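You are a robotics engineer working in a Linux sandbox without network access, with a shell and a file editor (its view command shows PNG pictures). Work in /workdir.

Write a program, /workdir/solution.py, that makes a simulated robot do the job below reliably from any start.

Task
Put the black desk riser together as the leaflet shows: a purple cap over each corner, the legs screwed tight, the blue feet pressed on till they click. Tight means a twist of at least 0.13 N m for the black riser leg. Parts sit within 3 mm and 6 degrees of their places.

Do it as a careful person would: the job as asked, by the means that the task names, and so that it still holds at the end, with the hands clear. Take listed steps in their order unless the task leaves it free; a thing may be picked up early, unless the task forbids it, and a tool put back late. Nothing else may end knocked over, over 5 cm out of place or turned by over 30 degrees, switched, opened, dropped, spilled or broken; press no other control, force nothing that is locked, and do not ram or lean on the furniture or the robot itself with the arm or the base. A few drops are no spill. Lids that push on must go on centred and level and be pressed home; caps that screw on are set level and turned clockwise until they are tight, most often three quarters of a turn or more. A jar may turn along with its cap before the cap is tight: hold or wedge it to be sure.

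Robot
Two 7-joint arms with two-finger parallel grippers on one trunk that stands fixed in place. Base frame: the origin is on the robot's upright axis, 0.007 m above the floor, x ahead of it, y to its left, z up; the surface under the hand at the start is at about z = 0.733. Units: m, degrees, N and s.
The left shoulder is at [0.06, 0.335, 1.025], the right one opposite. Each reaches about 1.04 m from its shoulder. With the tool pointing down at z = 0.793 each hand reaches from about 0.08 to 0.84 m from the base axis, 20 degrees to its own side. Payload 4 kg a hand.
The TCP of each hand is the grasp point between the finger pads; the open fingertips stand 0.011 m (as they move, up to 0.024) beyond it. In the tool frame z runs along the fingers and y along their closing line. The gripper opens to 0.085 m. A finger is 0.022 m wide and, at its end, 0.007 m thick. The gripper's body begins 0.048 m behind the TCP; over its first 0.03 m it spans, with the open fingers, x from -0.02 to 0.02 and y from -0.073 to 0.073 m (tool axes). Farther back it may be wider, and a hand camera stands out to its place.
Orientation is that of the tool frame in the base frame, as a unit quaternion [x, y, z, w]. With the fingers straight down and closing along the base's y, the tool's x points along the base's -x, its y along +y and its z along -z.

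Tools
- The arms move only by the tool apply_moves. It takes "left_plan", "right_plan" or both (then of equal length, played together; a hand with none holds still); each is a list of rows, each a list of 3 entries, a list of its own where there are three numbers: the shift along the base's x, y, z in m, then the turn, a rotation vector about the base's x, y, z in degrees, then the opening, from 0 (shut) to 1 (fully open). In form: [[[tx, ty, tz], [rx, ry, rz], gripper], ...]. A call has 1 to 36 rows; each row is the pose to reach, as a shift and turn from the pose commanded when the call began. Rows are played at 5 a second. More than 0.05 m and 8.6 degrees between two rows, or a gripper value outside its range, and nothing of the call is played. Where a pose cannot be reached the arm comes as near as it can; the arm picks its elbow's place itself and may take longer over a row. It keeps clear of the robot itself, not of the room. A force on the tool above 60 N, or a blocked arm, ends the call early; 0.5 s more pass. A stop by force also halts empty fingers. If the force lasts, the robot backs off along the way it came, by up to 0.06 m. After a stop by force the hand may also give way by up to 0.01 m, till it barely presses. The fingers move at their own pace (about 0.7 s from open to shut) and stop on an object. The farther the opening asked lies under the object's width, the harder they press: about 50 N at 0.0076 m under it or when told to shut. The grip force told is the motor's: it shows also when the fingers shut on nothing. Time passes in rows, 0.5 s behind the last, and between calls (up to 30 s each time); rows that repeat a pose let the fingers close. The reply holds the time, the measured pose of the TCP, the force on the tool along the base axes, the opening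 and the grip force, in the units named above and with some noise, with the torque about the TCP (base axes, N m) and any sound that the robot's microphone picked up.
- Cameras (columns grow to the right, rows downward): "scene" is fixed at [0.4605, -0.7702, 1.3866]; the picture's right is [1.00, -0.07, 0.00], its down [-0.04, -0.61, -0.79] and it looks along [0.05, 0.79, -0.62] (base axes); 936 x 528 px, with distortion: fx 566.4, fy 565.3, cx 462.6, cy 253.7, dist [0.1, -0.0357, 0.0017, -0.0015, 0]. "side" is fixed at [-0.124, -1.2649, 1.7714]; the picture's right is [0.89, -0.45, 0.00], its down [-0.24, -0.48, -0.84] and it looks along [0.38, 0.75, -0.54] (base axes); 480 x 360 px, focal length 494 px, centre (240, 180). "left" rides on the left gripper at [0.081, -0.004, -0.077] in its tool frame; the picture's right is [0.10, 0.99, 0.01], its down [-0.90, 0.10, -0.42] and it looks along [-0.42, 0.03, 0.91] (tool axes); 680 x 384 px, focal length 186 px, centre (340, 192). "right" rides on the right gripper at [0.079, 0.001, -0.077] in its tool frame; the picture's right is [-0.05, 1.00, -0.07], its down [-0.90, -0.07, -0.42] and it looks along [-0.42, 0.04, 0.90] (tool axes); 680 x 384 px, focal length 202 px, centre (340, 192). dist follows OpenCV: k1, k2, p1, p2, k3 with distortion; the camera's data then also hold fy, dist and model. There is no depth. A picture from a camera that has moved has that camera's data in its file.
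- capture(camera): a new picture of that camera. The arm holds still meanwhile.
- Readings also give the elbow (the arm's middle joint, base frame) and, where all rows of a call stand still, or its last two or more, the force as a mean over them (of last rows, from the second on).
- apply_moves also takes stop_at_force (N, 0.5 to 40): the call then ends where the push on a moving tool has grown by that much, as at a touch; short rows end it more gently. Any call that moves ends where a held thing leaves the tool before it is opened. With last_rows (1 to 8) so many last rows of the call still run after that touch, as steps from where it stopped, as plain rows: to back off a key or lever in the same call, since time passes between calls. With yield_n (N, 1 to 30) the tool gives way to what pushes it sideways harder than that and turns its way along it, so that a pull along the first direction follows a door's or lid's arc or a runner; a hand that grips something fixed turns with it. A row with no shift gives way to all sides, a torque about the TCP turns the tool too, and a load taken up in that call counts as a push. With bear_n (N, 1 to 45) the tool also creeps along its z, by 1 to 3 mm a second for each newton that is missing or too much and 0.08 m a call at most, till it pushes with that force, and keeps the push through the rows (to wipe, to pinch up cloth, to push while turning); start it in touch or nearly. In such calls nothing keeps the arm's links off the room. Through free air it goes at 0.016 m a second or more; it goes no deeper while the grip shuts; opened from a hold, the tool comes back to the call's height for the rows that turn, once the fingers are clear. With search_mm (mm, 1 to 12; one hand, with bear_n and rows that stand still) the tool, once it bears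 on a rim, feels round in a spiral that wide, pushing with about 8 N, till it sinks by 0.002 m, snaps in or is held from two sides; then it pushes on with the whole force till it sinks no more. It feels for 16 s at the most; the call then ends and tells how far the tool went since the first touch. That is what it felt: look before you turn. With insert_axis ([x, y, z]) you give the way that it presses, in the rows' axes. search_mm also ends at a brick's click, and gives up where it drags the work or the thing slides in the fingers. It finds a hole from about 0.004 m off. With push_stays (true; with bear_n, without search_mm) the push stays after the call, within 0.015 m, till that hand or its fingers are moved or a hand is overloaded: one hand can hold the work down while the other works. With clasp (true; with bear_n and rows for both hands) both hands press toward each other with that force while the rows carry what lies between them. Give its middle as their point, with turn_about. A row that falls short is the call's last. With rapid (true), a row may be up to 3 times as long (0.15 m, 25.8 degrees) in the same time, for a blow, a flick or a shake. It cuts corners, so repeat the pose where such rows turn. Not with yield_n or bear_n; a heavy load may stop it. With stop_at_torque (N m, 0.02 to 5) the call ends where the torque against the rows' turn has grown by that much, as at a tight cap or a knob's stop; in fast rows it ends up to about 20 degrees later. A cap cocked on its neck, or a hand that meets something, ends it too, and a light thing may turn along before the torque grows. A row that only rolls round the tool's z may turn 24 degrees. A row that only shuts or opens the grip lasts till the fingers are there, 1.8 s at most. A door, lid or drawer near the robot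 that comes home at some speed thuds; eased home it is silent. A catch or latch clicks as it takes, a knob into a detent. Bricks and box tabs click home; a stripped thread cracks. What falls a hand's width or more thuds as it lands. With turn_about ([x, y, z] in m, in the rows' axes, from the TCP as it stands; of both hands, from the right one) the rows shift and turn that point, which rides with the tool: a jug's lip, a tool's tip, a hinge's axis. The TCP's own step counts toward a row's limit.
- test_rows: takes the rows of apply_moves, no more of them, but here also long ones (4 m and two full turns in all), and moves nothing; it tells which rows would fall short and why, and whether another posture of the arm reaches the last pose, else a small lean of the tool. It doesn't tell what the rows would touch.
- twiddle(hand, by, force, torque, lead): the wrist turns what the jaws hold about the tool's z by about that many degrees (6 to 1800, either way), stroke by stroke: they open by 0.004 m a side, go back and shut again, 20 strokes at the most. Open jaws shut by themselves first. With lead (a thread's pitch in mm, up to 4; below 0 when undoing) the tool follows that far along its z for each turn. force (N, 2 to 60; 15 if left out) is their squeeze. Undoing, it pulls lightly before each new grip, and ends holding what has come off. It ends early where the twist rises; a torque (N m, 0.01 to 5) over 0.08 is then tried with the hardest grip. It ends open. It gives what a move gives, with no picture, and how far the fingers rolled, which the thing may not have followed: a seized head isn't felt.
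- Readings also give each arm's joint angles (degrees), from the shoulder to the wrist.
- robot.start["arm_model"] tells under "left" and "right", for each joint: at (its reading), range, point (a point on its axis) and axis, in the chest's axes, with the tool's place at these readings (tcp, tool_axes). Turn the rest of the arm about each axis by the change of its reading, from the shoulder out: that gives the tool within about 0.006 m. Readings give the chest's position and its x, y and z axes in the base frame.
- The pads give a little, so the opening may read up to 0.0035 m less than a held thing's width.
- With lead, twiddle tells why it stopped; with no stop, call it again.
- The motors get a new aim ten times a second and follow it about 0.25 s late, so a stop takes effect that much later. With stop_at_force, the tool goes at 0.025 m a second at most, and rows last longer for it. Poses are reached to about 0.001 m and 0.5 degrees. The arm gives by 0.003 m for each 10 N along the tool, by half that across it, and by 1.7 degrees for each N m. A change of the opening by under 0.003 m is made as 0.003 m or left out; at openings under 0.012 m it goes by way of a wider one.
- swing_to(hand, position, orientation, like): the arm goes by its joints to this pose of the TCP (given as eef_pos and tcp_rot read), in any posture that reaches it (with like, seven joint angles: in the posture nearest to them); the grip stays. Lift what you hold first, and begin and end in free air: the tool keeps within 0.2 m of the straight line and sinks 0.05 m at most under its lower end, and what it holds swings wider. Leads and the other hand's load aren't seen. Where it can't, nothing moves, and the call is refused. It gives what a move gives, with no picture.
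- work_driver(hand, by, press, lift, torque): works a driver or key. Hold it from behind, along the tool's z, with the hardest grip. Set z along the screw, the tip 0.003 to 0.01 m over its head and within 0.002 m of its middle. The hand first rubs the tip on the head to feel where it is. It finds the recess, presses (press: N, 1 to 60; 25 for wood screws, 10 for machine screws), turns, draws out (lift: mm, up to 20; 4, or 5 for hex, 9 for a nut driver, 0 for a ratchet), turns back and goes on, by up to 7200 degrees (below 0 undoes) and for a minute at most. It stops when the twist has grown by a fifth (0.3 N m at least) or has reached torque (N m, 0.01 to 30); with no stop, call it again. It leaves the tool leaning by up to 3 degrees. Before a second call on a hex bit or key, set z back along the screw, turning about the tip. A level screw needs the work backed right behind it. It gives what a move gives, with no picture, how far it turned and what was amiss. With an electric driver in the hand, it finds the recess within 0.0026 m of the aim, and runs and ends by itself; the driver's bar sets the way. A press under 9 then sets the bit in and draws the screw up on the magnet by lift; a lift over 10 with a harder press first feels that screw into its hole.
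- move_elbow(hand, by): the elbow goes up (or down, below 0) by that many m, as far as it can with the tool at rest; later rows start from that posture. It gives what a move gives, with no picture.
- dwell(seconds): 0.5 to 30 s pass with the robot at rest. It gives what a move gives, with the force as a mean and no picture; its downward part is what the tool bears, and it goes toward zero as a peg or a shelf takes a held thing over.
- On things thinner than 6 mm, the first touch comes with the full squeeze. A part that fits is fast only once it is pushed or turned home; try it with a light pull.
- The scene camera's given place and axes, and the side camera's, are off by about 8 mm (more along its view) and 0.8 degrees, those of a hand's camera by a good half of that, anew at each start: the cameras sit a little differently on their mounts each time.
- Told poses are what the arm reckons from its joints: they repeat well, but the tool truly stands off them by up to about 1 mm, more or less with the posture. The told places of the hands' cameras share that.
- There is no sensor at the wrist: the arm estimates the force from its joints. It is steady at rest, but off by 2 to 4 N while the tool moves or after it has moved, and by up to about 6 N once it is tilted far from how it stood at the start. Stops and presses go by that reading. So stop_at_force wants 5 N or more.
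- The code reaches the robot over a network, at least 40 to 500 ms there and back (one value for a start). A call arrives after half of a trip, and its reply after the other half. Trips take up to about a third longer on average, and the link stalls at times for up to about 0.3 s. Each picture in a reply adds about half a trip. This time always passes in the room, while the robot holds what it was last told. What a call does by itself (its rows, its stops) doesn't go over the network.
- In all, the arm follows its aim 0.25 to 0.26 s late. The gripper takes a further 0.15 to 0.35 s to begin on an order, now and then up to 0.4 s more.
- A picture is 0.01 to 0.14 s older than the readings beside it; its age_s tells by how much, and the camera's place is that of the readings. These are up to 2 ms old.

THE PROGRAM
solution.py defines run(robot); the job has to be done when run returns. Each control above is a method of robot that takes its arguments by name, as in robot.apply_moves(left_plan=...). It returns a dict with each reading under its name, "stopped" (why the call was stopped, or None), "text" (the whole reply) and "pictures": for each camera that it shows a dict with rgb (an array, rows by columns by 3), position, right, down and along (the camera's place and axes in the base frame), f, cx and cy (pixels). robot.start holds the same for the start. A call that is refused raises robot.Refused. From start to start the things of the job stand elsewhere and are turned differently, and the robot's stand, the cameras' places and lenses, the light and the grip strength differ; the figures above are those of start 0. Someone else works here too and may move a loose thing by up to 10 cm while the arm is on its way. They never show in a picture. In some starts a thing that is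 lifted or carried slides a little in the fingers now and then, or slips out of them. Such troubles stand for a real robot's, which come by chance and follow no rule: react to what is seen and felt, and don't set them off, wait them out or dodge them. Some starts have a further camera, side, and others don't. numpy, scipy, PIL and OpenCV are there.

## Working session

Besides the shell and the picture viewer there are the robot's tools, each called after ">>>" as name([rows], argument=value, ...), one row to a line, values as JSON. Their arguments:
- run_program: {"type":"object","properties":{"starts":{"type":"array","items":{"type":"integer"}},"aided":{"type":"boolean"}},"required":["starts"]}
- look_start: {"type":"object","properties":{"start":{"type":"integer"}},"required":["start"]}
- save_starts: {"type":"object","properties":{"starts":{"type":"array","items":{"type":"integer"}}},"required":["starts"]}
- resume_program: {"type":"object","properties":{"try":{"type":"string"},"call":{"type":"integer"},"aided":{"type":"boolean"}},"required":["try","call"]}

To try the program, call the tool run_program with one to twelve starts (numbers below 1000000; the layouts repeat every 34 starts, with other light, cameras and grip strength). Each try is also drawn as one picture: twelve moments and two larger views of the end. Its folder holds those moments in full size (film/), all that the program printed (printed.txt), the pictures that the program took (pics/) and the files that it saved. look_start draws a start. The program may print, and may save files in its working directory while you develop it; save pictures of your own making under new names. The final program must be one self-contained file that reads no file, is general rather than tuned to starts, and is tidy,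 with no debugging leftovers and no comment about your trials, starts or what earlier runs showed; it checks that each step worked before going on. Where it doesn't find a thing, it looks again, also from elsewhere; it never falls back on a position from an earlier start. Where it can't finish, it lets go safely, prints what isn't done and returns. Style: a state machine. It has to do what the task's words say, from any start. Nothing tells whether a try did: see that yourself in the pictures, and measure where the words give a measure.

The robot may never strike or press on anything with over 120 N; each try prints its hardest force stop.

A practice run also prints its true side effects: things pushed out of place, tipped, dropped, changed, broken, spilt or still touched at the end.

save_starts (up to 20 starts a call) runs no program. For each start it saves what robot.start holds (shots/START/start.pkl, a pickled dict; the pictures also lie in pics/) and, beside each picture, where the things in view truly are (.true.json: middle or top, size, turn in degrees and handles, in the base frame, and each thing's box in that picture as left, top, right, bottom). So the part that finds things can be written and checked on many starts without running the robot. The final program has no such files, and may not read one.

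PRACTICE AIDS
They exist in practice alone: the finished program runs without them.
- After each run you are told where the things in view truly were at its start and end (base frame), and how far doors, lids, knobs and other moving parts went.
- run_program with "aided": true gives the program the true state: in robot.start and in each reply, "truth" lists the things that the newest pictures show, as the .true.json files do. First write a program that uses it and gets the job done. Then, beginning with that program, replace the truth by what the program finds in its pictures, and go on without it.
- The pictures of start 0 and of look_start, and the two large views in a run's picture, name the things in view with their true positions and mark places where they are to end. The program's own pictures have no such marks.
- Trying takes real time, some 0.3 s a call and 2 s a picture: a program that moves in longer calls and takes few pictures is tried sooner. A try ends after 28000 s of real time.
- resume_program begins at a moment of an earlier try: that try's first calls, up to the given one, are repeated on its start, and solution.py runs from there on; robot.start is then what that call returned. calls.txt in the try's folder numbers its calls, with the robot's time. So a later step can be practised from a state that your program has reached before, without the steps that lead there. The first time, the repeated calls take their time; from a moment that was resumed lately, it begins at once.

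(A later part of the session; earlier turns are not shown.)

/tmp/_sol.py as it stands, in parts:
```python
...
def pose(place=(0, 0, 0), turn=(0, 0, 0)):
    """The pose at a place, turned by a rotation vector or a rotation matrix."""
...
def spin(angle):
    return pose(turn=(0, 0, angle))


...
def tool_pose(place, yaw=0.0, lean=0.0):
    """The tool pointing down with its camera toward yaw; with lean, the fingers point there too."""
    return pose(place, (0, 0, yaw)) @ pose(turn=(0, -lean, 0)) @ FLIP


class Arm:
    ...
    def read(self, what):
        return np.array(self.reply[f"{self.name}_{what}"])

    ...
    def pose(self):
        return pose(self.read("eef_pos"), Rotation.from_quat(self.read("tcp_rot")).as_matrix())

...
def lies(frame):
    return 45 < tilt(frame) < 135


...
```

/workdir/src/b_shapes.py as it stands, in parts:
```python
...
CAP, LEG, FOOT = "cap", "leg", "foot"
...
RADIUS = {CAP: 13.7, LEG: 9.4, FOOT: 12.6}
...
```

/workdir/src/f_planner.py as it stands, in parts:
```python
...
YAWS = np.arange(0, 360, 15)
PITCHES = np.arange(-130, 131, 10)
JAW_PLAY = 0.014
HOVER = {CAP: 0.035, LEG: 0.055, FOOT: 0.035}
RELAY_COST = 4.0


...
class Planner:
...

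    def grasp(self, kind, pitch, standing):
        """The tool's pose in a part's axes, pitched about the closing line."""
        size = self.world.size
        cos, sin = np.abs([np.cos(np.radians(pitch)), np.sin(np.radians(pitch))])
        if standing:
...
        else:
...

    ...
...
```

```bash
            depth = 0.014 if kind == LEG else 0.006
            lowest = {CAP: PLATE + 2, LEG: LEG_LENGTH - 31, FOOT: 12}[kind] * size
            height = lowest + depth * cos + 0.011 * sin
        else:
            depth = min(0.008, (RADIUS[kind] * size - 0.0025 - 0.011 * cos) / max(sin, 0.4))
            height = {LEG: 90, FOOT: 15}[kind] * size
            height = height if abs(pitch) <= 90 else HEIGHT[kind] * size - height
        return tool_pose((0, 0, height), 0, pitch) @ rise(depth - fingertip(self.width(kind)))

    def obstacles(self, arm, ignored=None):
        other = self.arms[self.arms[0] is arm]
        parked = prism(rectangle(-0.06, 0.11, -0.075, 0.075), *np.arange(-0.36, 0.03, 0.03))
        return np.vstack([self.world.obstacles(ignored), carry(other.home, parked)])

    def costs(self, arm, kind, tools, usable=True, ignored=None):
        """The cost of having the hand round a part at each of an array of tool poses."""
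        lean = 180 - tilt(tools)
        cost = (lean / 35) ** 2 + (arm.strain(tools) + arm.strain(rise(HOVER[kind]) @ tools)) / 2
        usable = usable & np.isfinite(cost) & (lean < 62)
        if usable.any():
            boxes = hand_boxes(self.width(kind) + JAW_PLAY, self.width(kind))
            body = carry(tools[usable], box_corners(boxes[5:]))
            gap = clearance(tools[usable], boxes, self.obstacles(arm, ignored))
            gap = np.minimum(gap, body[..., 2].min(1) - self.world.table - 0.018)
            beyond = self.known_area.distance(body[..., :2]).max(1)
            cost[usable] += (np.where(gap < 0.0015, np.inf, np.maximum(2.5 - gap / 0.005, 0) ** 2)
                             + np.maximum((beyond - 0.07) / 0.025, 0) ** 2)
        return np.where(usable, cost, np.inf)

    def plan(self, part, corners, active):
        """The best next move for a part that is to end at one of some corners, or None."""
        kind, world = part.kind, self.world
        standing = kind == CAP or tilt(part.pose) < 45
        grasps = (np.array([spin(yaw) for yaw in YAWS])
                  @ np.array([self.grasp(kind, pitch, standing) for pitch in PITCHES])[:, None])

        def options(frame, ignored=part.pose):
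            """Costs by arm, pitch and yaw of holding the part at a pose."""
            tools = frame @ grasps
            usable = np.abs(tools[..., 2, 1]) < (0.1 if lies(frame) else 0.6)
            if kind == CAP:
                usable &= np.abs(PITCHES)[:, None] <= 30
            extra = (PITCHES[:, None] / 30) ** 2 * (kind == CAP)
            return np.array([self.costs(arm, kind, tools, usable, ignored) + extra
                             for arm in self.arms])

        def link(start, end, any_spin):
            """The least cost from one pose to another, with its arm, pitch, yaw and end yaw."""
            total = start[..., :, None] + end[..., None, :]
            if not any_spin:
                total = total + np.where(np.eye(len(YAWS)), 0, np.inf)
            return total.min(), np.unravel_index(total.argmin(), total.shape)

        def plan_for(cost, choice, frame, corner):
            arm, pitch, yaw, end_yaw = choice
            place = inv(world.top) @ frame @ spin(YAWS[end_yaw] - YAWS[yaw])
            return Plan(cost, self.arms[arm], grasps[pitch, yaw], place, corner)

        source = options(part.pose)
        source[int(self.arms[0] is active)] += 0.3
        for closing_line in part.blocked:
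            source += 10 * ((part.pose @ grasps)[..., :3, 1] @ closing_line) ** 8
        seats = {corner: options(world.seat(corner, kind)) for corner in corners}
        for seat in seats.values():  # the awkward corners are served while there is a choice
            seat -= 1.2 * min(seat.min(), 5)
        plans = [plan_for(*link(source, seat, kind != CAP), world.seat(corner, kind), corner)
                 for corner, seat in seats.items()]
        if min(plan.cost for plan in plans) > source.min() + RELAY_COST - 1:
            for frame in self.resting_places(part):
                rest = options(frame)
                for turn in range(0, len(YAWS), 2) if kind == CAP else [0]:
                    turned = np.roll(rest, -turn, axis=2)
                    onward = min(link(turned, seat, kind != CAP)[0] for seat in seats.values())
                    cost, choice = link(source, turned, kind != CAP)
                    risk = RELAY_COST * (2 if kind == LEG or lies(frame) else 1)
                    plans.append(plan_for(cost + onward + risk, choice,
                                          frame @ spin(YAWS[turn]), None))
        best = min(plans, key=lambda plan: plan.cost)
        return best if np.isfinite(best.cost) else None

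    def resting_places(self, part):
        """Free poses on the top where a part can be put down to be gripped anew."""
        world, kind = self.world, part.kind
        others = [other.pose for other in world.loose if other is not part]
        spots = [world.top @ pose(np.array([x, y, 0]) * world.size)
                 for x, y in [(0, -50), (-45, -45), (45, -45), (0, 10)]]
        spots = [spot for spot in spots if all(apart(spot, other) > 0.08 for other in others)]
        places = [spot @ rise(SKIRT * world.size * (kind == CAP)) for spot in spots]
        if kind != CAP and tilt(part.pose) > 45:
            on_side = (pose((0, 0, RADIUS[kind] * world.size), (0, -90, 0))
                       @ rise(-HEIGHT[kind] / 2 * world.size))
            places += [spot @ spin(yaw) @ on_side for spot in spots[-1:] for yaw in YAWS[::2]]
        return places

    def stroke(self, leg):
        """The arm and the row of tool poses, clockwise round a leg, that turn it fastest."""
        options = []
        for arm, pitch in itertools.product(self.arms, range(0, 60, 10)):
            outward = heading(leg[:3, 3] - arm.shoulder)
            tools = np.array([pose(leg[:3, 3], (0, 0, outward + yaw)) @ self.grasp(LEG, pitch, True)
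                              for yaw in range(112, -113, -8)])
            good = (self.costs(arm, LEG, tools) < 8) & (arm.posture(tools)[0] < 0.712)
            for usable, run in itertools.groupby(zip(good, tools), key=lambda pair: pair[0]):
                run = [tool for _, tool in run]
                if usable and len(run) > 3:
                    options.append((len(run) - pitch / 3 - arm.strain(run[0]), arm, run))
        if not options:
            raise Trouble("no hand can turn the leg")
        return max(options, key=lambda option: option[0])[1:]

    def is_clear(self, arm, tools, load):
        """Whether the hand, with its load (kind, pose in the tool frame), has room to pass."""
        tools, points = np.array(tools), self.obstacles(arm)
        width = float(arm.read("width"))
        bodies = [(tools, hand_boxes(max(width, arm.opening), min(width, 0.04)))]
        if load:
            corners = self.world.part_points(load[0])
            bodies.append((tools @ load[1], np.array([[corners.min(0), corners.max(0)]])))
        return all(clearance(frames, boxes, points).min() > 0.016
                   and carry(frames, box_corners(boxes))[..., 2].min() > self.world.table + 0.045
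                   for frames, boxes in bodies)

    def crossing(self, arm, start, goal, load=None):
        """The lowest level route from over one pose to over another that is clear."""
        for height in max(start[2, 3], goal[2, 3]) + np.arange(0, 0.36, 0.02):
            route = arm.route(*(rise(height - end[2, 3]) @ end for end in (start, goal)))
            if self.is_clear(arm, route, load):
                return route
        raise Trouble("there is no clear way for the hand")


E
python3 - <<'E'
s=open('/workdir/src/c_vision.py').read()
s=s.replace('''    def excludes(self, pixels):
        return np.any(pixels @ self.normals.T > np.sum(self.pixels * self.normals, 1), axis=1)''','''    def distance(self, pixels):
        """How far some pixels lie outside; negative for those inside."""
        return np.max(pixels @ self.normals.T - np.sum(self.pixels * self.normals, 1), axis=-1)''')
s=s.replace("hull.excludes(pixels[tested] + 0.7 * normals[tested])","hull.distance(pixels[tested] + 0.7 * normals[tested]) > 0")
open('/workdir/src/c_vision.py','w').write(s)
E
cat > src/g_job.py <<'E'
# -------------------------------------------------------------------------------------- the job

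ORDER = (CAP, LEG, FOOT)
RECOGNISED = 0.5  # the least quality of a fit that counts as having seen the thing
TIGHT = 0.13
MOST_TROUBLES = 25


class Job:
    """The state machine: each state is a method that returns the next state."""

    def __init__(self, robot):
        self.robot = robot
        self.arms = [Arm(robot, name) for name in ("left", "right")]
        self.arm = self.arms[0]
        self.world = self.planner = None
        self.part = self.plan = None
        self.views = []
        self.held = None  # the part's pose in the tool frame while it is gripped
        self.troubles = self.searches = self.attempts = 0

    def run(self):
        state = self.find_top
        while state:
            try:
                state = state()
            except (Trouble, self.robot.Refused) as trouble:
                print(f"{state.__name__}: {trouble}")
                self.troubles += 1
                state = self.recover if self.troubles < MOST_TROUBLES else self.finish

    # ---- moving and looking

    def use(self, arm):
        """Makes an arm the working one; the other waits at home."""
        if arm is not self.arm:
            self.travel(self.arm.home)
            self.arm = arm

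    def travel(self, goal, above=False):
        """Goes up, across and down to a pose, or stays above it where that is not clear."""
        arm = self.arm
        arm.aim = arm.pose
        if self.planner is None:
            return arm.follow(arm.route(arm.aim, goal))
        load = None if self.held is None else (self.part.kind, self.held)
        if above:
            goal = self.planner.crossing(arm, goal, goal, load)[0]
        across = self.planner.crossing(arm, arm.aim, goal, load)
        arm.follow(arm.route(arm.aim, across[0]), across, arm.route(across[-1], goal))

    def look_from(self, place, yaw=0, lean=20):
        """A picture with the TCP at or over a place; yaw counts from the line to the shoulder."""
        self.travel(tool_pose(place, heading(place - self.arm.shoulder) + yaw, lean), above=True)
        return self.arm.look()

    def overview(self, top, variant=0):
        """Pictures of the working arm's half of the table; each variant looks from elsewhere."""
        outward, back = -self.arm.side * top[:3, 0], top[:3, 1]
        shift = 0.05 * circle(1, 5)[2 * variant % 5] * (variant > 0)
        self.arm.opening = FULL_OPENING
        return [self.look_from(top[:3, 3] + (out + shift[0]) * outward + (depth + shift[1]) * back
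                               + (0.28 - 0.05 * (variant % 2)) * UP, 0, lean)
                for out, depth, lean in [(0.3, -0.15, 22), (0.28, 0.05, 28), (0.08, 0.02, 35),
                                         (0.05, -0.17, 15)]]

    def calibration_views(self, top):
        """Pictures of the top with the working hand turned and leaning in many ways."""
        toward = unit((self.arm.shoulder - top[:3, 3]) * (1, 1, 0))
        return [self.look_from(top[:3, 3] + back * toward + height * UP, yaw, lean)
                for back, height, yaw, lean in [(0.06, 0.2, -100, 0), (0.06, 0.19, -65, 25),
                                                (0.03, 0.16, 0, 25), (0.06, 0.19, 65, 25),
                                                (0.06, 0.2, 100, 0)]]

    def track_top(self, view):
        """Follows the top, which may have shifted, in a close picture."""
        world, shape = self.world, self.world.riser_shape()

        def covers(seen):
            held = self.held is not None
            return placed(world.shapes[self.part.kind], seen.tool @ self.held) if held else []

        spread = [0.004, 0.004, 0.0003, 0, 0, 2]
        top, share = max((fit_pose([view], shape, world.top, spread, reaches, covers=covers)
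                          for reaches in ([3, 2, 1.5, 1.5], [12, 8, 5, 3, 2, 1.5])),
                         key=lambda fit: fit[1])
        if share < 0.35:
            raise Trouble("the top is not where it was")
        top[2, 3] = world.top[2, 3] + 0.5 * (top[2, 3] - world.top[2, 3])
        world.top = top

    def take_stock(self, views):
        """Lists the loose parts that the pictures show."""
        world = self.world
        world.loose = []
        for kind in (LEG, CAP, FOOT):
            if self.open_corners(kind):
                found = world.find_parts(views, kind)[:len(self.open_corners(kind))]
                world.loose += [part for part in found if part.quality > RECOGNISED - 0.1]

    def open_corners(self, kind):
        return [corner for corner, kinds in enumerate(self.world.mounted) if kind not in kinds]

    def check_grip(self):
        if abs(self.arm.read("width") - self.planner.width(self.part.kind)) > 0.0045:
            raise Trouble(f"the {self.part.kind} is not between the fingers")

    def gap(self):
        """How high the held part is over the place where it is to end."""
        return (self.arm.pose @ self.held)[2, 3] - (self.world.top @ self.plan.place)[2, 3]

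    def let_go(self):
        """Takes the load off the hand, opens it a little and lifts it off the part."""
        arm, kind = self.arm, self.part.kind
        arm.shift((arm.pose[2, 3] - arm.aim[2, 3]) * UP)
        arm.grip(self.planner.width(kind) + JAW_PLAY)
        self.held = None
        arm.shift(HOVER[kind] * UP)

    # ---- states: finding things

    def find_top(self):
        """Brings the arms home, finds the top and tunes both cameras on it."""
        views = [arm.look() for arm in self.arms]
        for arm in self.arms:
            arm.swing_home()
        lookouts = list(itertools.product([0.42, 0.54], self.arms))
        while True:
            fits = [fit_top([view], spot_top(view), MM, [10, 8, 5, 3, 2, 2]) for view in views[-2:]]
            top, size, _, share = max(fits, key=lambda fit: fit[3])
            if share > 0.65:
                break
            if not lookouts:
                print("The riser's top is nowhere to be seen.")
                return self.finish
            ahead, arm = lookouts.pop(0)
            self.use(arm)
            views.append(self.look_from(np.array([ahead, 0.13 * arm.side, 1.08]), 0, 30))
        for arm in self.arms[::-1]:
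            self.use(arm)
            views += self.overview(top) + self.calibration_views(top)
        for reaches in ([12, 10, 8, 5], [3, 2, 1.5, 1.5]):
            top, size, errors, share = fit_top(views, top, size, reaches)
            for mount, error in errors:
                mount.error = error
        if share < 0.6:
            raise Trouble("the pictures of the top do not agree")
        self.world = World(top, size)
        self.world.find_leaflet(views)
        self.take_stock(views)
        self.planner = Planner(self.world, self.arms)
        return self.choose if len(self.world.loose) == len(ORDER) * len(STUDS) else self.search

    def search(self):
        """Looks over the whole table again."""
        self.searches += 1
        views = []
        for arm in sorted(self.arms, key=lambda arm: arm is not self.arm):
            self.use(arm)
            views += self.overview(self.world.top, self.searches)
        self.take_stock(views)
        return self.choose

    def choose(self):
        """Picks the next part: all caps come before the legs, and all legs before the feet."""
        kind = next((kind for kind in ORDER if self.open_corners(kind)), None)
        if kind is None:
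            return self.finish
        parts = [part for part in self.world.loose if part.kind == kind]
        if not parts:
            return self.search if self.searches < 5 else self.finish
        self.part = min(parts, key=lambda part: part.failures
                        + norm(part.pose[:3, 3] - self.arm.shoulder))
        return self.inspect

    def inspect(self):
        """Measures the part from close by and plans its move."""
        part, world = self.part, self.world
        middle = world.middle(part.kind, part.pose)
        self.use(min(self.arms, key=lambda arm: norm(middle - arm.shoulder)
                     - 0.15 * (arm is self.arm)))
        self.arm.opening = 0.07
        outward = unit((middle - self.arm.shoulder) * (1, 1, 0))
        over = middle - 0.025 * outward + (0.13 if part.kind == LEG else 0.085) * UP
        places = sorted((over + side * np.cross(UP, outward) for side in (-0.06, 0.06)),
                        key=lambda place: norm(place - self.arm.aim[:3, 3]))
        self.views = [self.look_from(place, 0, 15) for place in places]
        seen = world.recognise(self.views, part.kind, middle)
        if seen.quality < RECOGNISED:
            return self.lose_part
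        if part.kind != CAP and lies(seen.pose):
            self.views += [self.look_from(over - 0.03 * outward + end * seen.pose[:3, 2], 0, 15)
                           for end in (-0.09, 0.09)]
            seen = world.refine(self.views, part.kind, seen.pose)
        part.pose = world.right_way_round(self.views, seen)
        if part.kind != CAP and lies(part.pose):
            part.pose = part.pose @ spin(heading(part.pose[2, :2]))
        self.plan = self.planner.plan(part, self.open_corners(part.kind), self.arm)
        if self.plan is None:
            raise Trouble(f"no hand can take the {part.kind}")
        return self.approach

    def lose_part(self):
        print(f"A {self.part.kind} is not where it was.")
        self.world.loose.remove(self.part)
        return self.search if self.searches < 5 else self.choose

    # ---- states: moving a part

    def approach(self):
        """Hovers over the part, makes sure that it is still there and lowers the open hand."""
        part, plan, world = self.part, self.plan, self.world
        self.use(plan.arm)
        arm = self.arm
        arm.opening = self.planner.width(part.kind) + JAW_PLAY
        closing_line = (part.pose @ plan.pick)[:3, 1]
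        away = HOVER[part.kind] * unit(UP - closing_line * closing_line[2])
        self.travel(pose(away) @ part.pose @ plan.pick)
        view = arm.look()
        now = world.refine([view], part.kind, part.pose, rough=False)
        if now.quality < RECOGNISED - 0.1 or apart(now.pose, part.pose) > 0.005:
            return self.lose_part
        part.pose = world.refine(self.views + [view], part.kind, part.pose, rough=False).pose
        arm.settle(pose(away) @ part.pose @ plan.pick)
        arm.shift(-away, step=0.005, stop_at_force=7)
        if apart(arm.pose, part.pose @ plan.pick) > 0.003:
            part.blocked.append(closing_line)
            raise Trouble(f"something is in the way beside the {part.kind}")
        return self.pick_up

    def pick_up(self):
        arm, part = self.arm, self.part
        arm.grip(0)
        self.check_grip()
        self.held = inv(arm.pose) @ part.pose
        self.world.loose.remove(part)
        arm.shift(HOVER[part.kind] * UP, step=0.012)
        self.check_grip()
        self.attempts = 0
        return self.carry

    def carry(self):
        self.travel(rise(HOVER[CAP]) @ self.world.top @ self.plan.place @ inv(self.held))
        self.check_grip()
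        return self.align

    def align(self):
        """Measures the held part and the top in one picture and brings the two in line."""
        arm, kind, world = self.arm, self.part.kind, self.world
        view = arm.look()
        self.held, share = world.fit_held(view, kind, self.held)
        self.track_top(view)
        arm.settle(rise(0.026 if kind == FOOT else 0.02) @ world.top @ self.plan.place
                   @ inv(self.held))
        return self.set_down if self.plan.corner is None else self.insert

    def set_down(self):
        """Rests the part on the top, to be gripped anew."""
        self.arm.shift(-(self.gap() + 0.003) * UP, step=0.003, stop_at_force=5)
        self.part.pose = self.arm.pose @ self.held
        self.part.blocked = []
        self.world.loose.append(self.part)
        self.let_go()
        return self.inspect

    def insert(self):
        """Lowers the part onto its stud or leg and feels whether it went all the way."""
        arm, kind = self.arm, self.part.kind
        allowed = {CAP: 0.003, LEG: 0.0063, FOOT: 0.008}[kind]
        arm.shift(-(self.gap() + 0.004) * UP, step=0.003, stop_at_force=6)
        if self.gap() > allowed:
            self.attempts += 1
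            arm.shift((HOVER[CAP] - self.gap()) * UP)
            self.check_grip()
            if self.attempts > 4:
                raise Trouble(f"the {kind} does not go on")
            return self.align
        return {CAP: self.release, LEG: self.screw, FOOT: self.press}[kind]

    def screw(self):
        """Turns the leg clockwise, stroke by stroke, until the twist shows that it is tight."""
        arm, world, width = self.arm, self.world, self.planner.width(LEG)
        leg = pose((arm.pose @ self.held)[:3, 3])
        self.part.pose = leg
        turner, stroke = self.planner.stroke(leg)
        world.loose.append(self.part)
        self.let_go()
        self.use(turner)
        arm = turner
        arm.opening = width + JAW_PLAY
        self.travel(rise(HOVER[LEG]) @ stroke[0])
        self.track_top(arm.look())
        shift = pose((world.seat(self.plan.corner, LEG)[:3, 3] - leg[:3, 3]) * (1, 1, 0))
        stroke = [shift @ tool for tool in stroke]
        arm.settle(rise(HOVER[LEG]) @ stroke[0])
        arm.shift(-HOVER[LEG] * UP, step=0.005, stop_at_force=7)
        arm.aim = stroke[0]
        if tilt(stroke[0]) > 179:
            stroke = stroke[::2]
        DEV_SCREW(self, arm, stroke, width)
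        world.loose.remove(self.part)
        return self.release

    def press(self):
        """Presses the foot down until it clicks."""
        for _ in range(8):
            self.arm.shift(-0.003 * UP, rest=2)
            if "heard" in self.arm.reply["text"]:
                return self.release
        raise Trouble("the foot does not click")

    def release(self):
        self.let_go()
        return self.check

    def check(self):
        """Looks whether the part sits in its place."""
        world, kind, corner = self.world, self.part.kind, self.plan.corner
        view = self.arm.look()
        world.mounted[corner].append(kind)
        self.track_top(view)
        self.searches = 0
        return self.choose

    # ---- states: trouble and the end

    def recover(self):
        return self.finish

    def finish(self):
        self.travel(self.arm.home)
        for kind in ORDER:
            if self.open_corners(kind):
                print(f"Not done: {len(self.open_corners(kind))} corner(s) without a {kind}.")


def run(robot):
    Job(robot).run()
E
python3 - <<'E'
s=open('/workdir/src/e_world.py').read()
s=s.replace('''    def reversed(self''','''    def fit_held(self, view, kind, expected):
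        """A gripped part's pose in the tool frame, and the share of its outline on edges."""
        shape, pinch = self.shapes[kind], rise(0.015)

        def fit(guess, slide, swivel, reaches, colour=None):
            def moved(x):
                return pinch @ pose(x[:3], x[3:]) @ inv(pinch) @ guess

            spread = [slide, 0.0007, slide, 0.7, swivel, swivel if kind == CAP else 0.5]
            x, share = adjust([view], shape, lambda x, _: (view.tool @ moved(x), view.camera),
                              spread, reaches, colour)
            return moved(x), share

        steady = fit(expected, 0.0005, 0.7, [3, 2, 1.5, 1.5])
        rough, _ = fit(expected, 0.004, 4, [16, 12, 8, 5], None if kind == LEG else kind)
        slipped = fit(rough, 0.003, 5, [4, 3, 2, 1.5, 1.5])
        return slipped if slipped[1] > steady[1] + 0.08 else steady

    def reversed(self''')
open('/workdir/src/e_world.py','w').write(s)
E
cat > dev/hooks.py <<'E'


# ======================= development hooks (not part of the final program)
import pickle, time, traceback
_LOG = open('dev.txt', 'w'); _EV = []; _S = dict(truth=None, n=0, job=None, state='', calls=0)
_NAME = {CAP: 'purple corner cap', LEG: 'black riser leg', FOOT: 'blue foot'}
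np.set_printoptions(precision=1, suppress=True, linewidth=200)
def L(*a): print(*a, file=_LOG, flush=True)
class _Robot:
    def __init__(s, r): s._r = r; s.start = r.start; s.Refused = r.Refused
    def __getattr__(s, n):
        f = getattr(s._r, n)
        def g(**k):
            r = f(**k); _S['calls'] += 1
            if r.get('truth'): _S['truth'] = r['truth']
            if 't' in r: _S['t'] = r['t']
            x = [l[:170] for l in r['text'].split('\n') if l and not l.startswith(('t:', 'left_', 'right_', 'chest'))]
            if x and n != 'capture': L('      !', n, x)
            return r
        return g
def _err(W, kind, frame):
    if not _S['truth']: return ''
    c = (frame @ pose(np.array((4.8, 4.8, 3) if kind == CAP else (0, 0, HEIGHT[kind] / 2)) * W.size))[:3, 3]
    O = [o for o in _S['truth'] if o['name'] == _NAME[kind]]
    if not O: return 'no truth'
    o = min(O, key=lambda o: norm(c - o['centre']))
    return 'err %s tilt %.0f/%s' % ((c - o['centre']) * 1000, tilt(frame), o.get('tilt')) + (' yaw %.0f' % wrap(heading(frame[:3, 0]) - o['yaw']) if kind == CAP else '')
def _wrap(cls, name, after):
    f = getattr(cls, name)
    def g(self, *a, **k):
        r = f(self, *a, **k); after(self, r, *a, **k); return r
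    g.__name__ = name; setattr(cls, name, g)
def _look(a, v):
    v.call = _S['calls']; j = _S['job']; W = j.world
    _EV.append(dict(call=v.call, hand=a.name, width=float(v.width), told=a.mount.told, error=a.mount.error, state=_S['state'], held=j.held,
                    part=j.part and (j.part.kind, j.part.pose), truth=_S['truth'],
                    world=W and dict(top=W.top, size=W.size, table=W.table, leaflet=W.leaflet, mounted=[list(m) for m in W.mounted], loose=[(p.kind, p.pose) for p in W.loose])))
_wrap(Arm, 'look', _look)
_wrap(Job, 'take_stock', lambda j, r, v: [L('    stock', p.kind, p.pose[:3, 3] * 1000, 'q%.2f tilt %.0f' % (p.quality, tilt(p.pose))) for p in j.world.loose])
_wrap(World, 'recognise', lambda W, p, *a, **k: _S['state'] not in ('find_top', 'search') and L('    recognise q%.2f' % p.quality, p.pose[:3, 3] * 1000, 'tilt %.0f' % tilt(p.pose), _err(W, p.kind, p.pose)))
_wrap(World, 'refine', lambda W, p, v, kind, g, rough=True: rough or L('    refine', len(v), 'q%.2f' % p.quality, (p.pose - g)[:3, 3] * 1000, _err(W, p.kind, p.pose)))
_wrap(World, 'hollowness', lambda W, r, *a: r is not None and L('    hollow %.2f' % r))
_wrap(World, 'fit_held', lambda W, r, v, kind, e: L('    held q%.2f' % r[1], (r[0] - e)[:3, 3] * 1000, turn_between(e, r[0]), _err(W, kind, v.tool @ r[0])))
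def _plan(P, p, part, *a):
    if p: L('    plan %.1f' % p.cost, p.arm.name, 'corner', p.corner, 'pitch %.0f' % (180 - tilt(p.pick)), 'pick', np.array(p.arm.posture(part.pose @ p.pick)) * [1000, 1, 1, 1], 'place', np.array(p.arm.posture(P.world.top @ p.place @ p.pick)) * [1000, 1, 1, 1])
_wrap(Planner, 'plan', _plan)
_tt = Job.track_top
def _track(j, *a, **k):
    old = j.world.top; r = _tt(j, *a, **k); new = j.world.top
    L('    top moved', (new - old)[:3, 3] * 1000, '%.1f' % turn_between(old, new)[2]); return r
Job.track_top = _track
def _state(name):
    f = getattr(Job, name)
    def g(j):
        _S['state'] = name; t = time.process_time()
        L('%s %s call %d t %.0f real %.0f' % (name, j.part.kind if j.part else '', _S['calls'], _S.get('t', 0), time.time() - _S['t0']))
        try: r = f(j)
        except Exception as e:
            L('   TROUBLE', repr(e)); raise
        if name in ('insert', 'press', 'set_down') and j.held is not None: L('    gap %.1f' % (j.gap() * 1000), 'off', ((j.arm.pose @ j.held) - j.world.top @ j.plan.place)[:2, 3] * 1000, 'F', j.arm.read('ft_force'))
        if name == 'pick_up': L('    width %.1f of %.1f' % (j.arm.read('width') * 1000, j.planner.width(j.part.kind) * 1000), j.arm.read('grip_force'), j.arm.read('joint angles'))
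        if name == 'check': L('    seat', _err(j.world, j.part.kind, j.world.seat(j.plan.corner, j.part.kind)))
        return r
    g.__name__ = name; setattr(Job, name, g)
_names = [n for n, f in vars(Job).items() if callable(f)]
for _n in _names[_names.index('find_top'):]: _state(_n)
def run(robot):
    _S['t0'] = time.time(); j = _S['job'] = Job(_Robot(robot))
    try: j.run()
    except Exception: L(traceback.format_exc()); print(traceback.format_exc()[-600:])
    finally: pickle.dump(_EV, open('ev.pkl', 'wb'))
E
cat > dev/extra.py <<'E'
def DEV_SCREW(j, arm, stroke, width):
    total=0; step=abs(turn_between(stroke[0],stroke[1])[2])
    def one(st,squeeze,pre,tag):
        arm.grip(width-squeeze); gf=arm.read('grip_force'); w=arm.read('width'); t0=arm.read('torque')[2]; f0=arm.read('ft_force')[2]; z0=arm.pose[2,3]
        rows=[rise(-pre)@t for t in st]; arm.play(rows[:1]+rows+rows[-1:]*2)
        t1=arm.read('torque')[2]; f1=arm.read('ft_force')[2]; z1=arm.pose[2,3]
        arm.grip(width+.009); t2=arm.read('torque')[2]; f2=arm.read('ft_force')[2]; z2=arm.pose[2,3]
        arm.look(); T=_S['truth'] or []
        o=[o for o in T if o['name']==_NAME[LEG] and norm(np.array(o['centre'][:2])-j.part.pose[:2,3])<.03]; tp=[o for o in T if 'top' in o['name']]
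        L('    %s %4d grip %.0f w %.1f  T %.2f %.2f %.2f d %.2f  F %.0f %.0f %.0f sink %.1f %.1f'%(tag,step*(len(st)-1),gf,w*1000,t0,t1,t2,t1-t2,f0,f1,f2,(z0-z1)*1000,(z1-z2)*1000),[(a['foot_top_z'][0],a['yaw'],a['tilt']) for a in o],[(a['centre'][:2],a['yaw']) for a in tp])
        arm.play(st[::-1])
        return t1-t2,z0-z1
    L('    stroke',arm.name,'lean %.0f'%(180-tilt(stroke[0])),'width %.1f'%(width*1000),'seat z %.4f'%j.world.seat(0,LEG)[2,3])
    while total<1700:
        d,s=one(stroke,.0015,.003,'light'); total+=step*(len(stroke)-1)
        if total>900 and s>.002: break
    k=int(32/step+1.5)
    for sq,pre in((.004,0),(.004,.004),(.012,.005),(.012,0)): one(stroke[:k],sq,pre,'sq%.0f pre%.0f'%(sq*1000,pre*1000))
E
cat > dev/build.sh <<'E'
#!/bin/bash
cd /workdir; cat src/*.py > solution.py
if [ "$1" != final ]; then cat dev/hooks.py >> solution.py; [ -f dev/extra.py ] && cat dev/extra.py >> solution.py; fi
python3 -c "import ast;ast.parse(open('/workdir/solution.py').read())"; wc -l solution.py
E
chmod +x dev/build.sh; dev/build.sh
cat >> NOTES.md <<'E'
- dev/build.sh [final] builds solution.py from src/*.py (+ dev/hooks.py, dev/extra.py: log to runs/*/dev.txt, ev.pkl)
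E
cat > /tmp/t8.py <<'E'
exec(open('/workdir/dev/lib.py').read())
class R: pass
for s in S12:
    V,top,size=survey12(s); r=R(); r.start=start(s); J=Job(r); W=J.world=World(top,size); TH=things(s); W.find_leaflet(V); t=time.time(); J.take_stock(V); t1=time.time()
    P=Planner(W,J.arms); out=[]
    for p in W.loose:
        p.pose=W.right_way_round(V,p)
        if p.kind!=CAP and lies(p.pose): p.pose=p.pose@spin(heading(p.pose[2,:2]))
        o=''
        for c in range(4) if s in(12,28) else []:
            pl=P.plan(p,[c],J.arms[0]); o+=' '+('NONE' if pl is None else '%s%d%s/%.0f'%(pl.arm.name[0],round(180-tilt(pl.pick)),'R' if pl.corner is None else '',pl.cost))
        out.append(p.kind[0]+' '+cmp(W,p,TH)+o)
    print(s,round(t1-t,1),round(time.time()-t1,1),' | '.join(out))
E
python3 /tmp/t8.py
```

```text
/dev/vda        252G  2.2G   79G   3% /
1399 solution.py
3 7.2 0.0 l q0.94 e0.6 t0/0 | l q0.92 e1.2 t0/0 | l q0.92 e1.1 t0/0 | l q0.84 e1.2 t0/0 | c q0.89 e1.4 t10/10 y0 | c q0.89 e1.8 t2/0 y0 | c q0.89 e0.8 t9/10 y0 | c q0.83 e1.0 t13/14 y0 | f q0.97 e0.4 t0/0 | f q0.94 e0.8 t0/0 | f q0.94 e1.1 t0/0 | f q0.92 e1.0 t0/0
5 5.8 0.0 l q0.97 e0.8 t0/0 | l q0.97 e1.1 t0/0 | l q0.97 e0.3 t0/0 | l q0.96 e0.1 t0/0 | c q0.93 e1.3 t1/0 y0 | c q0.88 e1.1 t13/12 y0 | c q0.86 e0.9 t24/24 y1 | c q0.86 e1.9 t9/10 y-1 | f q0.97 e0.7 t0/0 | f q0.94 e0.8 t0/0 | f q0.91 e2.0 t0/0 | f q0.87 e1.0 t0/0
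9 5.8 0.1 l q0.99 e1.1 t0/0 | l q0.98 e0.9 t0/0 | l q0.98 e1.5 t0/0 | l q0.98 e1.1 t0/0 | c q0.92 e0.6 t1/0 y0 | c q0.92 e1.0 t14/14 y0 | c q0.92 e1.0 t1/0 y0 | c q0.91 e0.8 t0/0 y0 | f q0.98 e2.3 t0/0 | f q0.98 e0.6 t0/0 | f q0.97 e0.9 t0/0 | f q0.95 e0.6 t0/0
12 5.3 4.7 l q0.95 e0.8 t0/0 r30/1 l40/3 r20/1 r20/1 | l q0.90 e0.6 t0/0 l30/1 l30/1 r20/1 r10/0 | l q0.78 e1.1 t0/0 r30/1 r50/9 r20/2 r20/1 | l q0.75 e1.1 t0/0 r30/1 l40/3 r20/1 r10/0 | c q0.91 e1.5 t3/4 y0 l20/1 l10/-0 l10/-0 l10/0 | c q0.90 e1.7 t30/30 y0 l20R/7 l20R/6 l20/3 l30/3 | c q0.90 e1.0 t0/0 y0 l20/1 l10/-0 l10/-0 l10/-0 | c q0.86 e1.4 t1/0 y-1 l20/1 l10/-0 l10/-0 l0/0 | f q0.98 e1.5 t0/0 l20/0 l10/0 l10/0 l10/0 | f q0.95 e1.0 t0/0 r30/1 l40/3 r20/1 r10/0 | f q0.95 e0.7 t0/0 l20/0 l20/1 l10/1 l10/0 | f q0.80 e1.1 t0/0 l20/1 l20/1 l20/1 r10/0
16 6.0 0.0 l q0.96 e1.0 t0/0 | l q0.95 e0.8 t0/0 | l q0.93 e0.9 t0/0 | l q0.93 e1.0 t0/0 | c q0.89 e1.3 t2/0 y1 | c q0.88 e0.6 t2/0 y0 | c q0.86 e2.0 t3/0 y1 | c q0.85 e0.9 t12/12 y1 | f q0.98 e0.3 t0/0 | f q0.97 e0.5 t0/0 | f q0.96 e0.9 t0/0 | f q0.95 e1.0 t90/88
19 5.5 0.0 l q0.98 e0.6 t0/0 | l q0.94 e1.9 t0/0 | l q0.94 e0.9 t0/0 | l q0.88 e1.2 t0/0 | c q0.92 e0.8 t2/0 y0 | c q0.90 e2.0 t1/0 y0 | c q0.87 e1.9 t1/0 y1 | c q0.85 e1.2 t3/0 y0 | f q0.95 e2.7 t0/0 | f q0.95 e1.2 t0/0 | f q0.91 e1.0 t0/0 | f q0.88 e2.8 t0/0
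26 5.8 0.0 l q0.94 e1.7 t0/0 | l q0.83 e0.7 t0/0 | l q0.81 e10.9 t0/0 | l q0.79 e2.8 t0/0 | c q0.92 e0.4 t10/9 y-1 | c q0.90 e1.4 t1/0 y0 | c q0.88 e1.0 t1/1 y0 | c q0.84 e0.6 t10/10 y0 | f q0.98 e1.4 t0/0 | f q0.96 e0.9 t0/0 | f q0.90 e1.2 t0/0 | f q0.90 e0.5 t0/0
27 7.0 0.0 l q0.98 e1.2 t0/0 | l q0.95 e1.2 t0/0 | l q0.95 e1.2 t0/0 | l q0.93 e1.8 t0/0 | c q0.93 e0.5 t15/15 y0 | c q0.90 e1.5 t3/0 y0 | c q0.89 e1.6 t11/11 y0 | c q0.88 e0.5 t10/10 y0 | f q0.97 e0.8 t0/0 | f q0.96 e0.2 t0/0 | f q0.95 e0.4 t0/0 | f q0.94 e0.6 t0/0
28 5.9 6.8 l q0.97 e2.2 t0/0 r10/0 r30/2 r10/0 r0/0 | l q0.95 e1.7 t0/0 r10/0 l30/1 r10/0 r10/0 | l q0.92 e1.9 t0/0 r10/0 l20/1 r10/0 r0/0 | l q0.57 e2.0 t0/0 r10/0 l30/2 r10/0 r0/0 | c q0.92 e1.4 t30/29 y0 l20R/6 l20R/6 l20/1 l20/1 | c q0.89 e1.1 t9/9 y-1 l20/1 l20/1 l20/2 l20/1 | c q0.89 e1.1 t8/9 y-1 l20/2 l10/-0 l10/-0 l10/0 | c q0.87 e1.5 t1/0 y0 l10/1 l10/-0 l10/-0 l10/-0 | f q0.98 e1.6 t0/0 l20/0 l0/0 l0/0 l0/0 | f q0.97 e1.6 t0/0 l20/0 l10/0 l10/0 l10/0 | f q0.93 e2.1 t90/90 NONE NONE NONE NONE | f q0.80 e1.5 t0/0 r10/1 r10R/5 r10/1 r10/1
29 7.6 0.0 l q0.97 e0.9 t0/0 | l q0.95 e1.0 t0/0 | l q0.94 e0.7 t0/0 | l q0.94 e1.0 t0/0 | c q0.90 e0.7 t21/21 y1 | c q0.88 e0.9 t0/0 y0 | c q0.87 e1.1 t0/0 y0 | c q0.79 e0.5 t2/0 y-1 | f q0.95 e1.7 t0/0 | f q0.95 e1.6 t0/0 | f q0.93 e1.7 t0/0 | f q0.92 e2.3 t0/0
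31 5.5 0.0 l q0.97 e1.0 t0/0 | l q0.94 e1.4 t0/0 | l q0.92 e2.2 t0/0 | l q0.91 e2.6 t0/0 | c q0.95 e1.0 t2/1 y0 | c q0.93 e1.0 t23/23 y0 | c q0.90 e0.5 t1/0 y1 | c q0.89 e0.5 t6/9 y0 | f q0.97 e1.1 t0/0 | f q0.96 e1.4 t0/0 | f q0.91 e3.4 t180/0 | f q0.86 e1.3 t90/90
32 5.7 0.0 l q0.95 e2.2 t0/0 | l q0.95 e1.8 t0/0 | l q0.94 e1.8 t0/0 | l q0.92 e2.4 t0/0 | c q0.92 e1.0 t16/15 y0 | c q0.87 e1.2 t1/0 y0 | c q0.85 e1.5 t0/0 y0 | c q0.85 e1.6 t9/10 y0 | f q0.95 e1.8 t0/0 | f q0.95 e1.7 t0/0 | f q0.87 e2.6 t0/0 | f q0.81 e1.6 t90/88
```

```bash
cd /workdir && python3 - <<'E'
s=open('src/f_planner.py').read()
s=s.replace('''    def grasp(self, kind, pitch, standing):
        """The tool's pose in a part's axes, pitched about the closing line."""
''','''    def grasp(self, kind, pitch, yaw, standing=True):
        """The tool's pose in a part's axes, pitched about the closing line.

        The fingers go as deep as the part's plate, or the ground that it lies on, lets them.
        """
''')
s=s.replace('''            depth = min(0.008, (RADIUS[kind] * size - 0.0025 - 0.011 * cos) / max(sin, 0.4))
''','''            dip = min(abs(np.sin(np.radians(yaw))), MOST_ROLL) * (RADIUS[kind] * size + JAW_PLAY)
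            depth = min(0.008, (RADIUS[kind] * size - 0.002 - 0.011 * cos - dip) / max(sin, 0.6))
''')
s=s.replace("return tool_pose((0, 0, height), 0, pitch) @","return tool_pose((0, 0, height), yaw, pitch) @")
s=s.replace('''        grasps = (np.array([spin(yaw) for yaw in YAWS])
                  @ np.array([self.grasp(kind, pitch, standing) for pitch in PITCHES])[:, None])

        def options(frame, ignored=part.pose):
            """Costs by arm, pitch and yaw of holding the part at a pose."""
            tools = frame @ grasps
            usable = np.abs(tools[..., 2, 1]) < (0.1 if lies(frame) else 0.6)
            if kind == CAP:
                usable &= np.abs(PITCHES)[:, None] <= 30
            extra = (PITCHES[:, None] / 30) ** 2 * (kind == CAP)
            return np.array([self.costs(arm, kind, tools, usable, ignored) + extra
                             for arm in self.arms])
''','''        grasps = np.array([[self.grasp(kind, pitch, yaw, standing) for yaw in YAWS]
                           for pitch in PITCHES])

        def options(frame):
            """Costs by arm, pitch and yaw of holding the part at a pose."""
            tools, usable, extra = frame @ grasps, True, 0
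            if kind == CAP:
                usable, extra = np.abs(PITCHES)[:, None] <= 30, (PITCHES[:, None] / 30) ** 2
            elif lies(frame):
                roll = np.abs(tools[..., 2, 1])
                usable, extra = roll < (MOST_ROLL if frame is part.pose else 0.1), 8 * roll
            return np.array([self.costs(arm, kind, tools, usable, part.pose) + extra
                             for arm in self.arms])
''')
s=s.replace('''            tools = np.array([pose(leg[:3, 3], (0, 0, outward + yaw)) @ self.grasp(LEG, pitch, True)
''','''            tools = np.array([pose(leg[:3, 3]) @ self.grasp(LEG, pitch, outward + yaw)
''')
s=s.replace("RELAY_COST = 4.0\n","MOST_ROLL = 0.27  # the sine of the closing line's greatest slope round a lying part\nRELAY_COST = 4.0\n")
open('src/f_planner.py','w').write(s)
E
sed -i 's/for s in S12:/for s in (16,28,31,32):/; s/if s in(12,28) else/if lies(p.pose) else/; s/^        out.append/        if o: out.append/' /tmp/t8.py; python3 /tmp/t8.py; dev/build.sh
```

```text
16 6.1 5.2 f q0.95 e1.0 t90/88 r60/4 r60/4 r60/4 r60/4
28 6.6 0.4 f q0.93 e2.1 t90/90 NONE NONE NONE NONE
31 5.0 4.8 f q0.86 e1.3 t90/90 l90R/17 l90R/17 l90R/17 l90R/17
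32 5.6 0.4 f q0.81 e1.6 t90/88 NONE NONE NONE NONE
1405 solution.py
```

>>> run_program(starts=[0,3,12,16], aided=true)

```text
start 0: the program ran to its end; ended at 634 s after 341 calls; force stops 0; side effects: none; picture: runs/013_start0/film.png
truly, at the start (base frame, m): black riser top middle [0.522, -0.028, 0.745], turned -90.0 degrees; purple corner cap middle [0.578, 0.415, 0.748], turned 101.0 degrees; purple corner cap middle [0.744, 0.261, 0.748], turned 105.0 degrees; purple corner cap middle [0.486, 0.424, 0.748], turned -65.0 degrees; purple corner cap middle [0.516, 0.253, 0.757], turned 82.0 degrees; black riser leg middle [0.583, -0.295, 0.804], turned -61.0 degrees; blue foot middle [0.591, 0.325, 0.755], turned -149.0 degrees; black riser leg middle [0.573, -0.416, 0.804], turned 123.0 degrees; blue foot middle [0.384, 0.012, 0.746], turned 126.0 degrees; black riser leg middle [0.502, -0.297, 0.804], turned 28.0 degrees; blue foot middle [0.651, -0.295, 0.755], turned -114.0 degrees; black riser leg middle [0.49, -0.367, 0.804], turned -6.0 degrees; blue foot middle [0.645, -0.369, 0.755], turned 55.0 degrees; corner cap board middle [0.54, 0.273, 0.748], turned -93.0 degrees; leg board middle [0.51, -0.336, 0.743], turned -97.0 degrees
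truly, at the end (base frame, m): black riser top middle [0.523, -0.027, 0.745], turned -91.0 degrees; purple corner cap middle [0.603, -0.165, 0.749], turned -92.0 degrees; purple corner cap middle [0.438, -0.161, 0.749], turned 179.0 degrees; purple corner cap middle [0.608, 0.108, 0.749], turned -1.0 degrees; purple corner cap middle [0.442, 0.111, 0.749], turned 88.0 degrees; black riser leg middle [0.583, -0.295, 0.804], turned -61.0 degrees; blue foot middle [0.591, 0.325, 0.755], turned -149.0 degrees; black riser leg middle [0.573, -0.416, 0.804], turned 123.0 degrees; blue foot middle [0.384, 0.012, 0.746], turned 126.0 degrees; black riser leg middle [0.598, -0.16, 0.811], turned 126.0 degrees; blue foot middle [0.651, -0.295, 0.755], turned -114.0 degrees; black riser leg middle [0.448, 0.106, 0.811], turned 167.0 degrees; blue foot middle [0.645, -0.369, 0.755], turned 55.0 degrees
A cap is not where it was.
inspect: the left arm was stopped in row 17 (left hand): the arm was blocked (upper arm on something outside); the commanded pose is now the measured one
finish: the left arm was stopped in row 3 (left hand): the arm was blocked (upper arm on something outside); the commanded pose is now the measured one
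finish: the left arm was stopped in row 4 (left hand): the arm was blocked (upper arm on something outside); the commanded pose is now the measured one
Not done: 2 corner(s) without a leg.
Not done: 4 corner(s) without a foot.

start 3: the program ran to its end; ended at 328 s after 179 calls; force stops 0; side effects: riser leg is still touched; picture: runs/013_start3/film.png
truly, at the start (base frame, m): black riser top middle [0.52, -0.062, 0.759], turned -102.0 degrees; purple corner cap middle [0.408, 0.36, 0.766], turned 28.0 degrees; purple corner cap middle [0.721, 0.351, 0.766], turned 56.0 degrees; purple corner cap middle [0.398, 0.238, 0.766], turned 178.0 degrees; purple corner cap middle [0.618, 0.233, 0.77], turned -54.0 degrees; black riser leg middle [0.505, -0.298, 0.814], turned -91.0 degrees; blue foot middle [0.791, 0.208, 0.759], turned 146.0 degrees; black riser leg middle [0.524, -0.381, 0.814], turned 95.0 degrees; blue foot middle [0.391, 0.106, 0.759], turned -8.0 degrees; black riser leg middle [0.424, -0.323, 0.814], turned -125.0 degrees; blue foot middle [0.551, -0.359, 0.768], turned -41.0 degrees; black riser leg middle [0.446, -0.386, 0.814], turned 0.0 degrees; blue foot middle [0.555, -0.459, 0.768], turned 109.0 degrees; leg board middle [0.455, -0.356, 0.757], turned -90.0 degrees; corner cap board middle [0.547, 0.294, 0.762], turned -98.0 degrees; riser leaflet middle [0.772, -0.125, 0.88], turned -99.0 degrees
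truly, at the end (base frame, m): black riser top middle [0.521, -0.062, 0.759], turned -103.0 degrees; purple corner cap middle [0.624, 0.047, 0.762], turned -13.0 degrees; purple corner cap middle [0.569, -0.204, 0.762], turned -103.0 degrees; purple corner cap middle [0.418, -0.17, 0.762], turned 167.0 degrees; purple corner cap middle [0.473, 0.079, 0.762], turned 78.0 degrees; black riser leg middle [0.505, -0.298, 0.814], turned -91.0 degrees; blue foot middle [0.791, 0.208, 0.759], turned 146.0 degrees; black riser leg middle [0.524, -0.381, 0.814], turned 95.0 degrees; blue foot middle [0.391, 0.106, 0.759], turned -8.0 degrees; black riser leg middle [0.239, -0.35, 1.049], turned 173.0 degrees; blue foot middle [0.551, -0.359, 0.768], turned -41.0 degrees; black riser leg middle [0.446, -0.386, 0.814], turned 0.0 degrees; blue foot middle [0.555, -0.459, 0.768], turned 109.0 degrees; leg board middle [0.455, -0.356, 0.757], turned -90.0 degrees
insert: the leg does not go on
Not done: 4 corner(s) without a leg.
Not done: 4 corner(s) without a foot.

start 12: the program ran to its end; ended at 356 s after 182 calls; force stops 0; side effects: none; picture: runs/013_start12/film.png
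truly, at the start (base frame, m): black riser top middle [0.699, 0.154, 0.741], turned -78.0 degrees; purple corner cap middle [0.469, 0.505, 0.747], turned -73.0 degrees; purple corner cap middle [0.449, 0.378, 0.753], turned -13.0 degrees; purple corner cap middle [0.567, 0.483, 0.754], turned 92.0 degrees; purple corner cap middle [0.659, 0.345, 0.753], turned -165.0 degrees; black riser leg middle [0.805, -0.137, 0.794], turned 155.0 degrees; blue foot middle [0.734, 0.529, 0.742], turned 35.0 degrees; black riser leg middle [0.849, -0.225, 0.794], turned 2.0 degrees; blue foot middle [0.779, 0.421, 0.742], turned 57.0 degrees; black riser leg middle [0.747, -0.117, 0.794], turned 61.0 degrees; blue foot middle [0.583, -0.293, 0.742], turned 143.0 degrees; black riser leg middle [0.757, -0.207, 0.794], turned -107.0 degrees; blue foot middle [0.698, -0.277, 0.75], turned 179.0 degrees; corner cap board middle [0.572, 0.402, 0.745], turned -79.0 degrees
truly, at the end (base frame, m): black riser top middle [0.699, 0.154, 0.741], turned -78.0 degrees; purple corner cap middle [0.652, 0.019, 0.745], turned -168.0 degrees; purple corner cap middle [0.602, 0.258, 0.745], turned 102.0 degrees; purple corner cap middle [0.747, 0.289, 0.745], turned 12.0 degrees; purple corner cap middle [0.798, 0.049, 0.745], turned -78.0 degrees; black riser leg middle [0.805, -0.137, 0.794], turned 155.0 degrees; blue foot middle [0.734, 0.529, 0.742], turned 35.0 degrees; black riser leg middle [0.849, -0.225, 0.794], turned 2.0 degrees; blue foot middle [0.779, 0.421, 0.742], turned 57.0 degrees; black riser leg middle [0.655, 0.024, 0.804], turned 88.0 degrees; blue foot middle [0.583, -0.293, 0.742], turned 143.0 degrees; black riser leg middle [0.757, -0.207, 0.794], turned -107.0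 degrees; blue foot middle [0.698, -0.277, 0.75], turned 179.0 degrees
screw: row 1 steps farther than a row can; nothing moved
Not done: 4 corner(s) without a leg.
Not done: 4 corner(s) without a foot.

start 16: the program ran to its end; ended at 92 s after 44 calls; force stops 0; side effects: none; picture: runs/013_start16/film.png
truly, at the start (base frame, m): black riser top middle [0.54, 0.129, 0.758], turned -73.0 degrees; purple corner cap middle [0.455, 0.565, 0.761], turned -21.0 degrees; purple corner cap middle [0.334, 0.143, 0.761], turned 127.0 degrees; purple corner cap middle [0.263, 0.452, 0.755], turned 88.0 degrees; purple corner cap middle [0.613, 0.403, 0.761], turned -68.0 degrees; black riser leg middle [0.579, -0.105, 0.814], turned -103.0 degrees; blue foot middle [0.368, 0.554, 0.759], turned 69.0 degrees; black riser leg middle [0.589, -0.19, 0.814], turned 176.0 degrees; blue foot middle [0.287, 0.369, 0.759], turned 94.0 degrees; black riser leg middle [0.513, -0.113, 0.814], turned -94.0 degrees; blue foot middle [0.493, -0.238, 0.768], turned 44.0 degrees; black riser leg middle [0.531, -0.189, 0.814], turned 133.0 degrees; blue foot middle [0.37, -0.06, 0.759], turned -39.0 degrees; corner cap board middle [0.441, 0.416, 0.762], turned -83.0 degrees; leg board middle [0.532, -0.161, 0.756], turned -80.0 degrees; riser leaflet middle [0.793, 0.142, 0.879], turned -85.0 degrees
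truly, at the end (base frame, m): black riser top middle [0.54, 0.129, 0.758], turned -73.0 degrees; purple corner cap middle [0.455, 0.565, 0.761], turned -21.0 degrees; purple corner cap middle [0.334, 0.143, 0.761], turned 127.0 degrees; purple corner cap middle [0.263, 0.452, 0.755], turned 88.0 degrees; purple corner cap middle [0.613, 0.403, 0.761], turned -68.0 degrees; black riser leg middle [0.579, -0.105, 0.814], turned -103.0 degrees; blue foot middle [0.368, 0.554, 0.759], turned 69.0 degrees; black riser leg middle [0.589, -0.19, 0.814], turned 176.0 degrees; blue foot middle [0.287, 0.369, 0.759], turned 94.0 degrees; black riser leg middle [0.513, -0.113, 0.814], turned -94.0 degrees; blue foot middle [0.493, -0.238, 0.768], turned 44.0 degrees; black riser leg middle [0.531, -0.189, 0.814], turned 133.0 degrees; blue foot middle [0.37, -0.06, 0.759], turned -39.0 degrees; corner cap board middle [0.441, 0.416, 0.762], turned -83.0 degrees
inspect: the left arm did not get where it should
Not done: 4 corner(s) without a cap.
Not done: 4 corner(s) without a leg.
Not done: 4 corner(s) without a foot.
```

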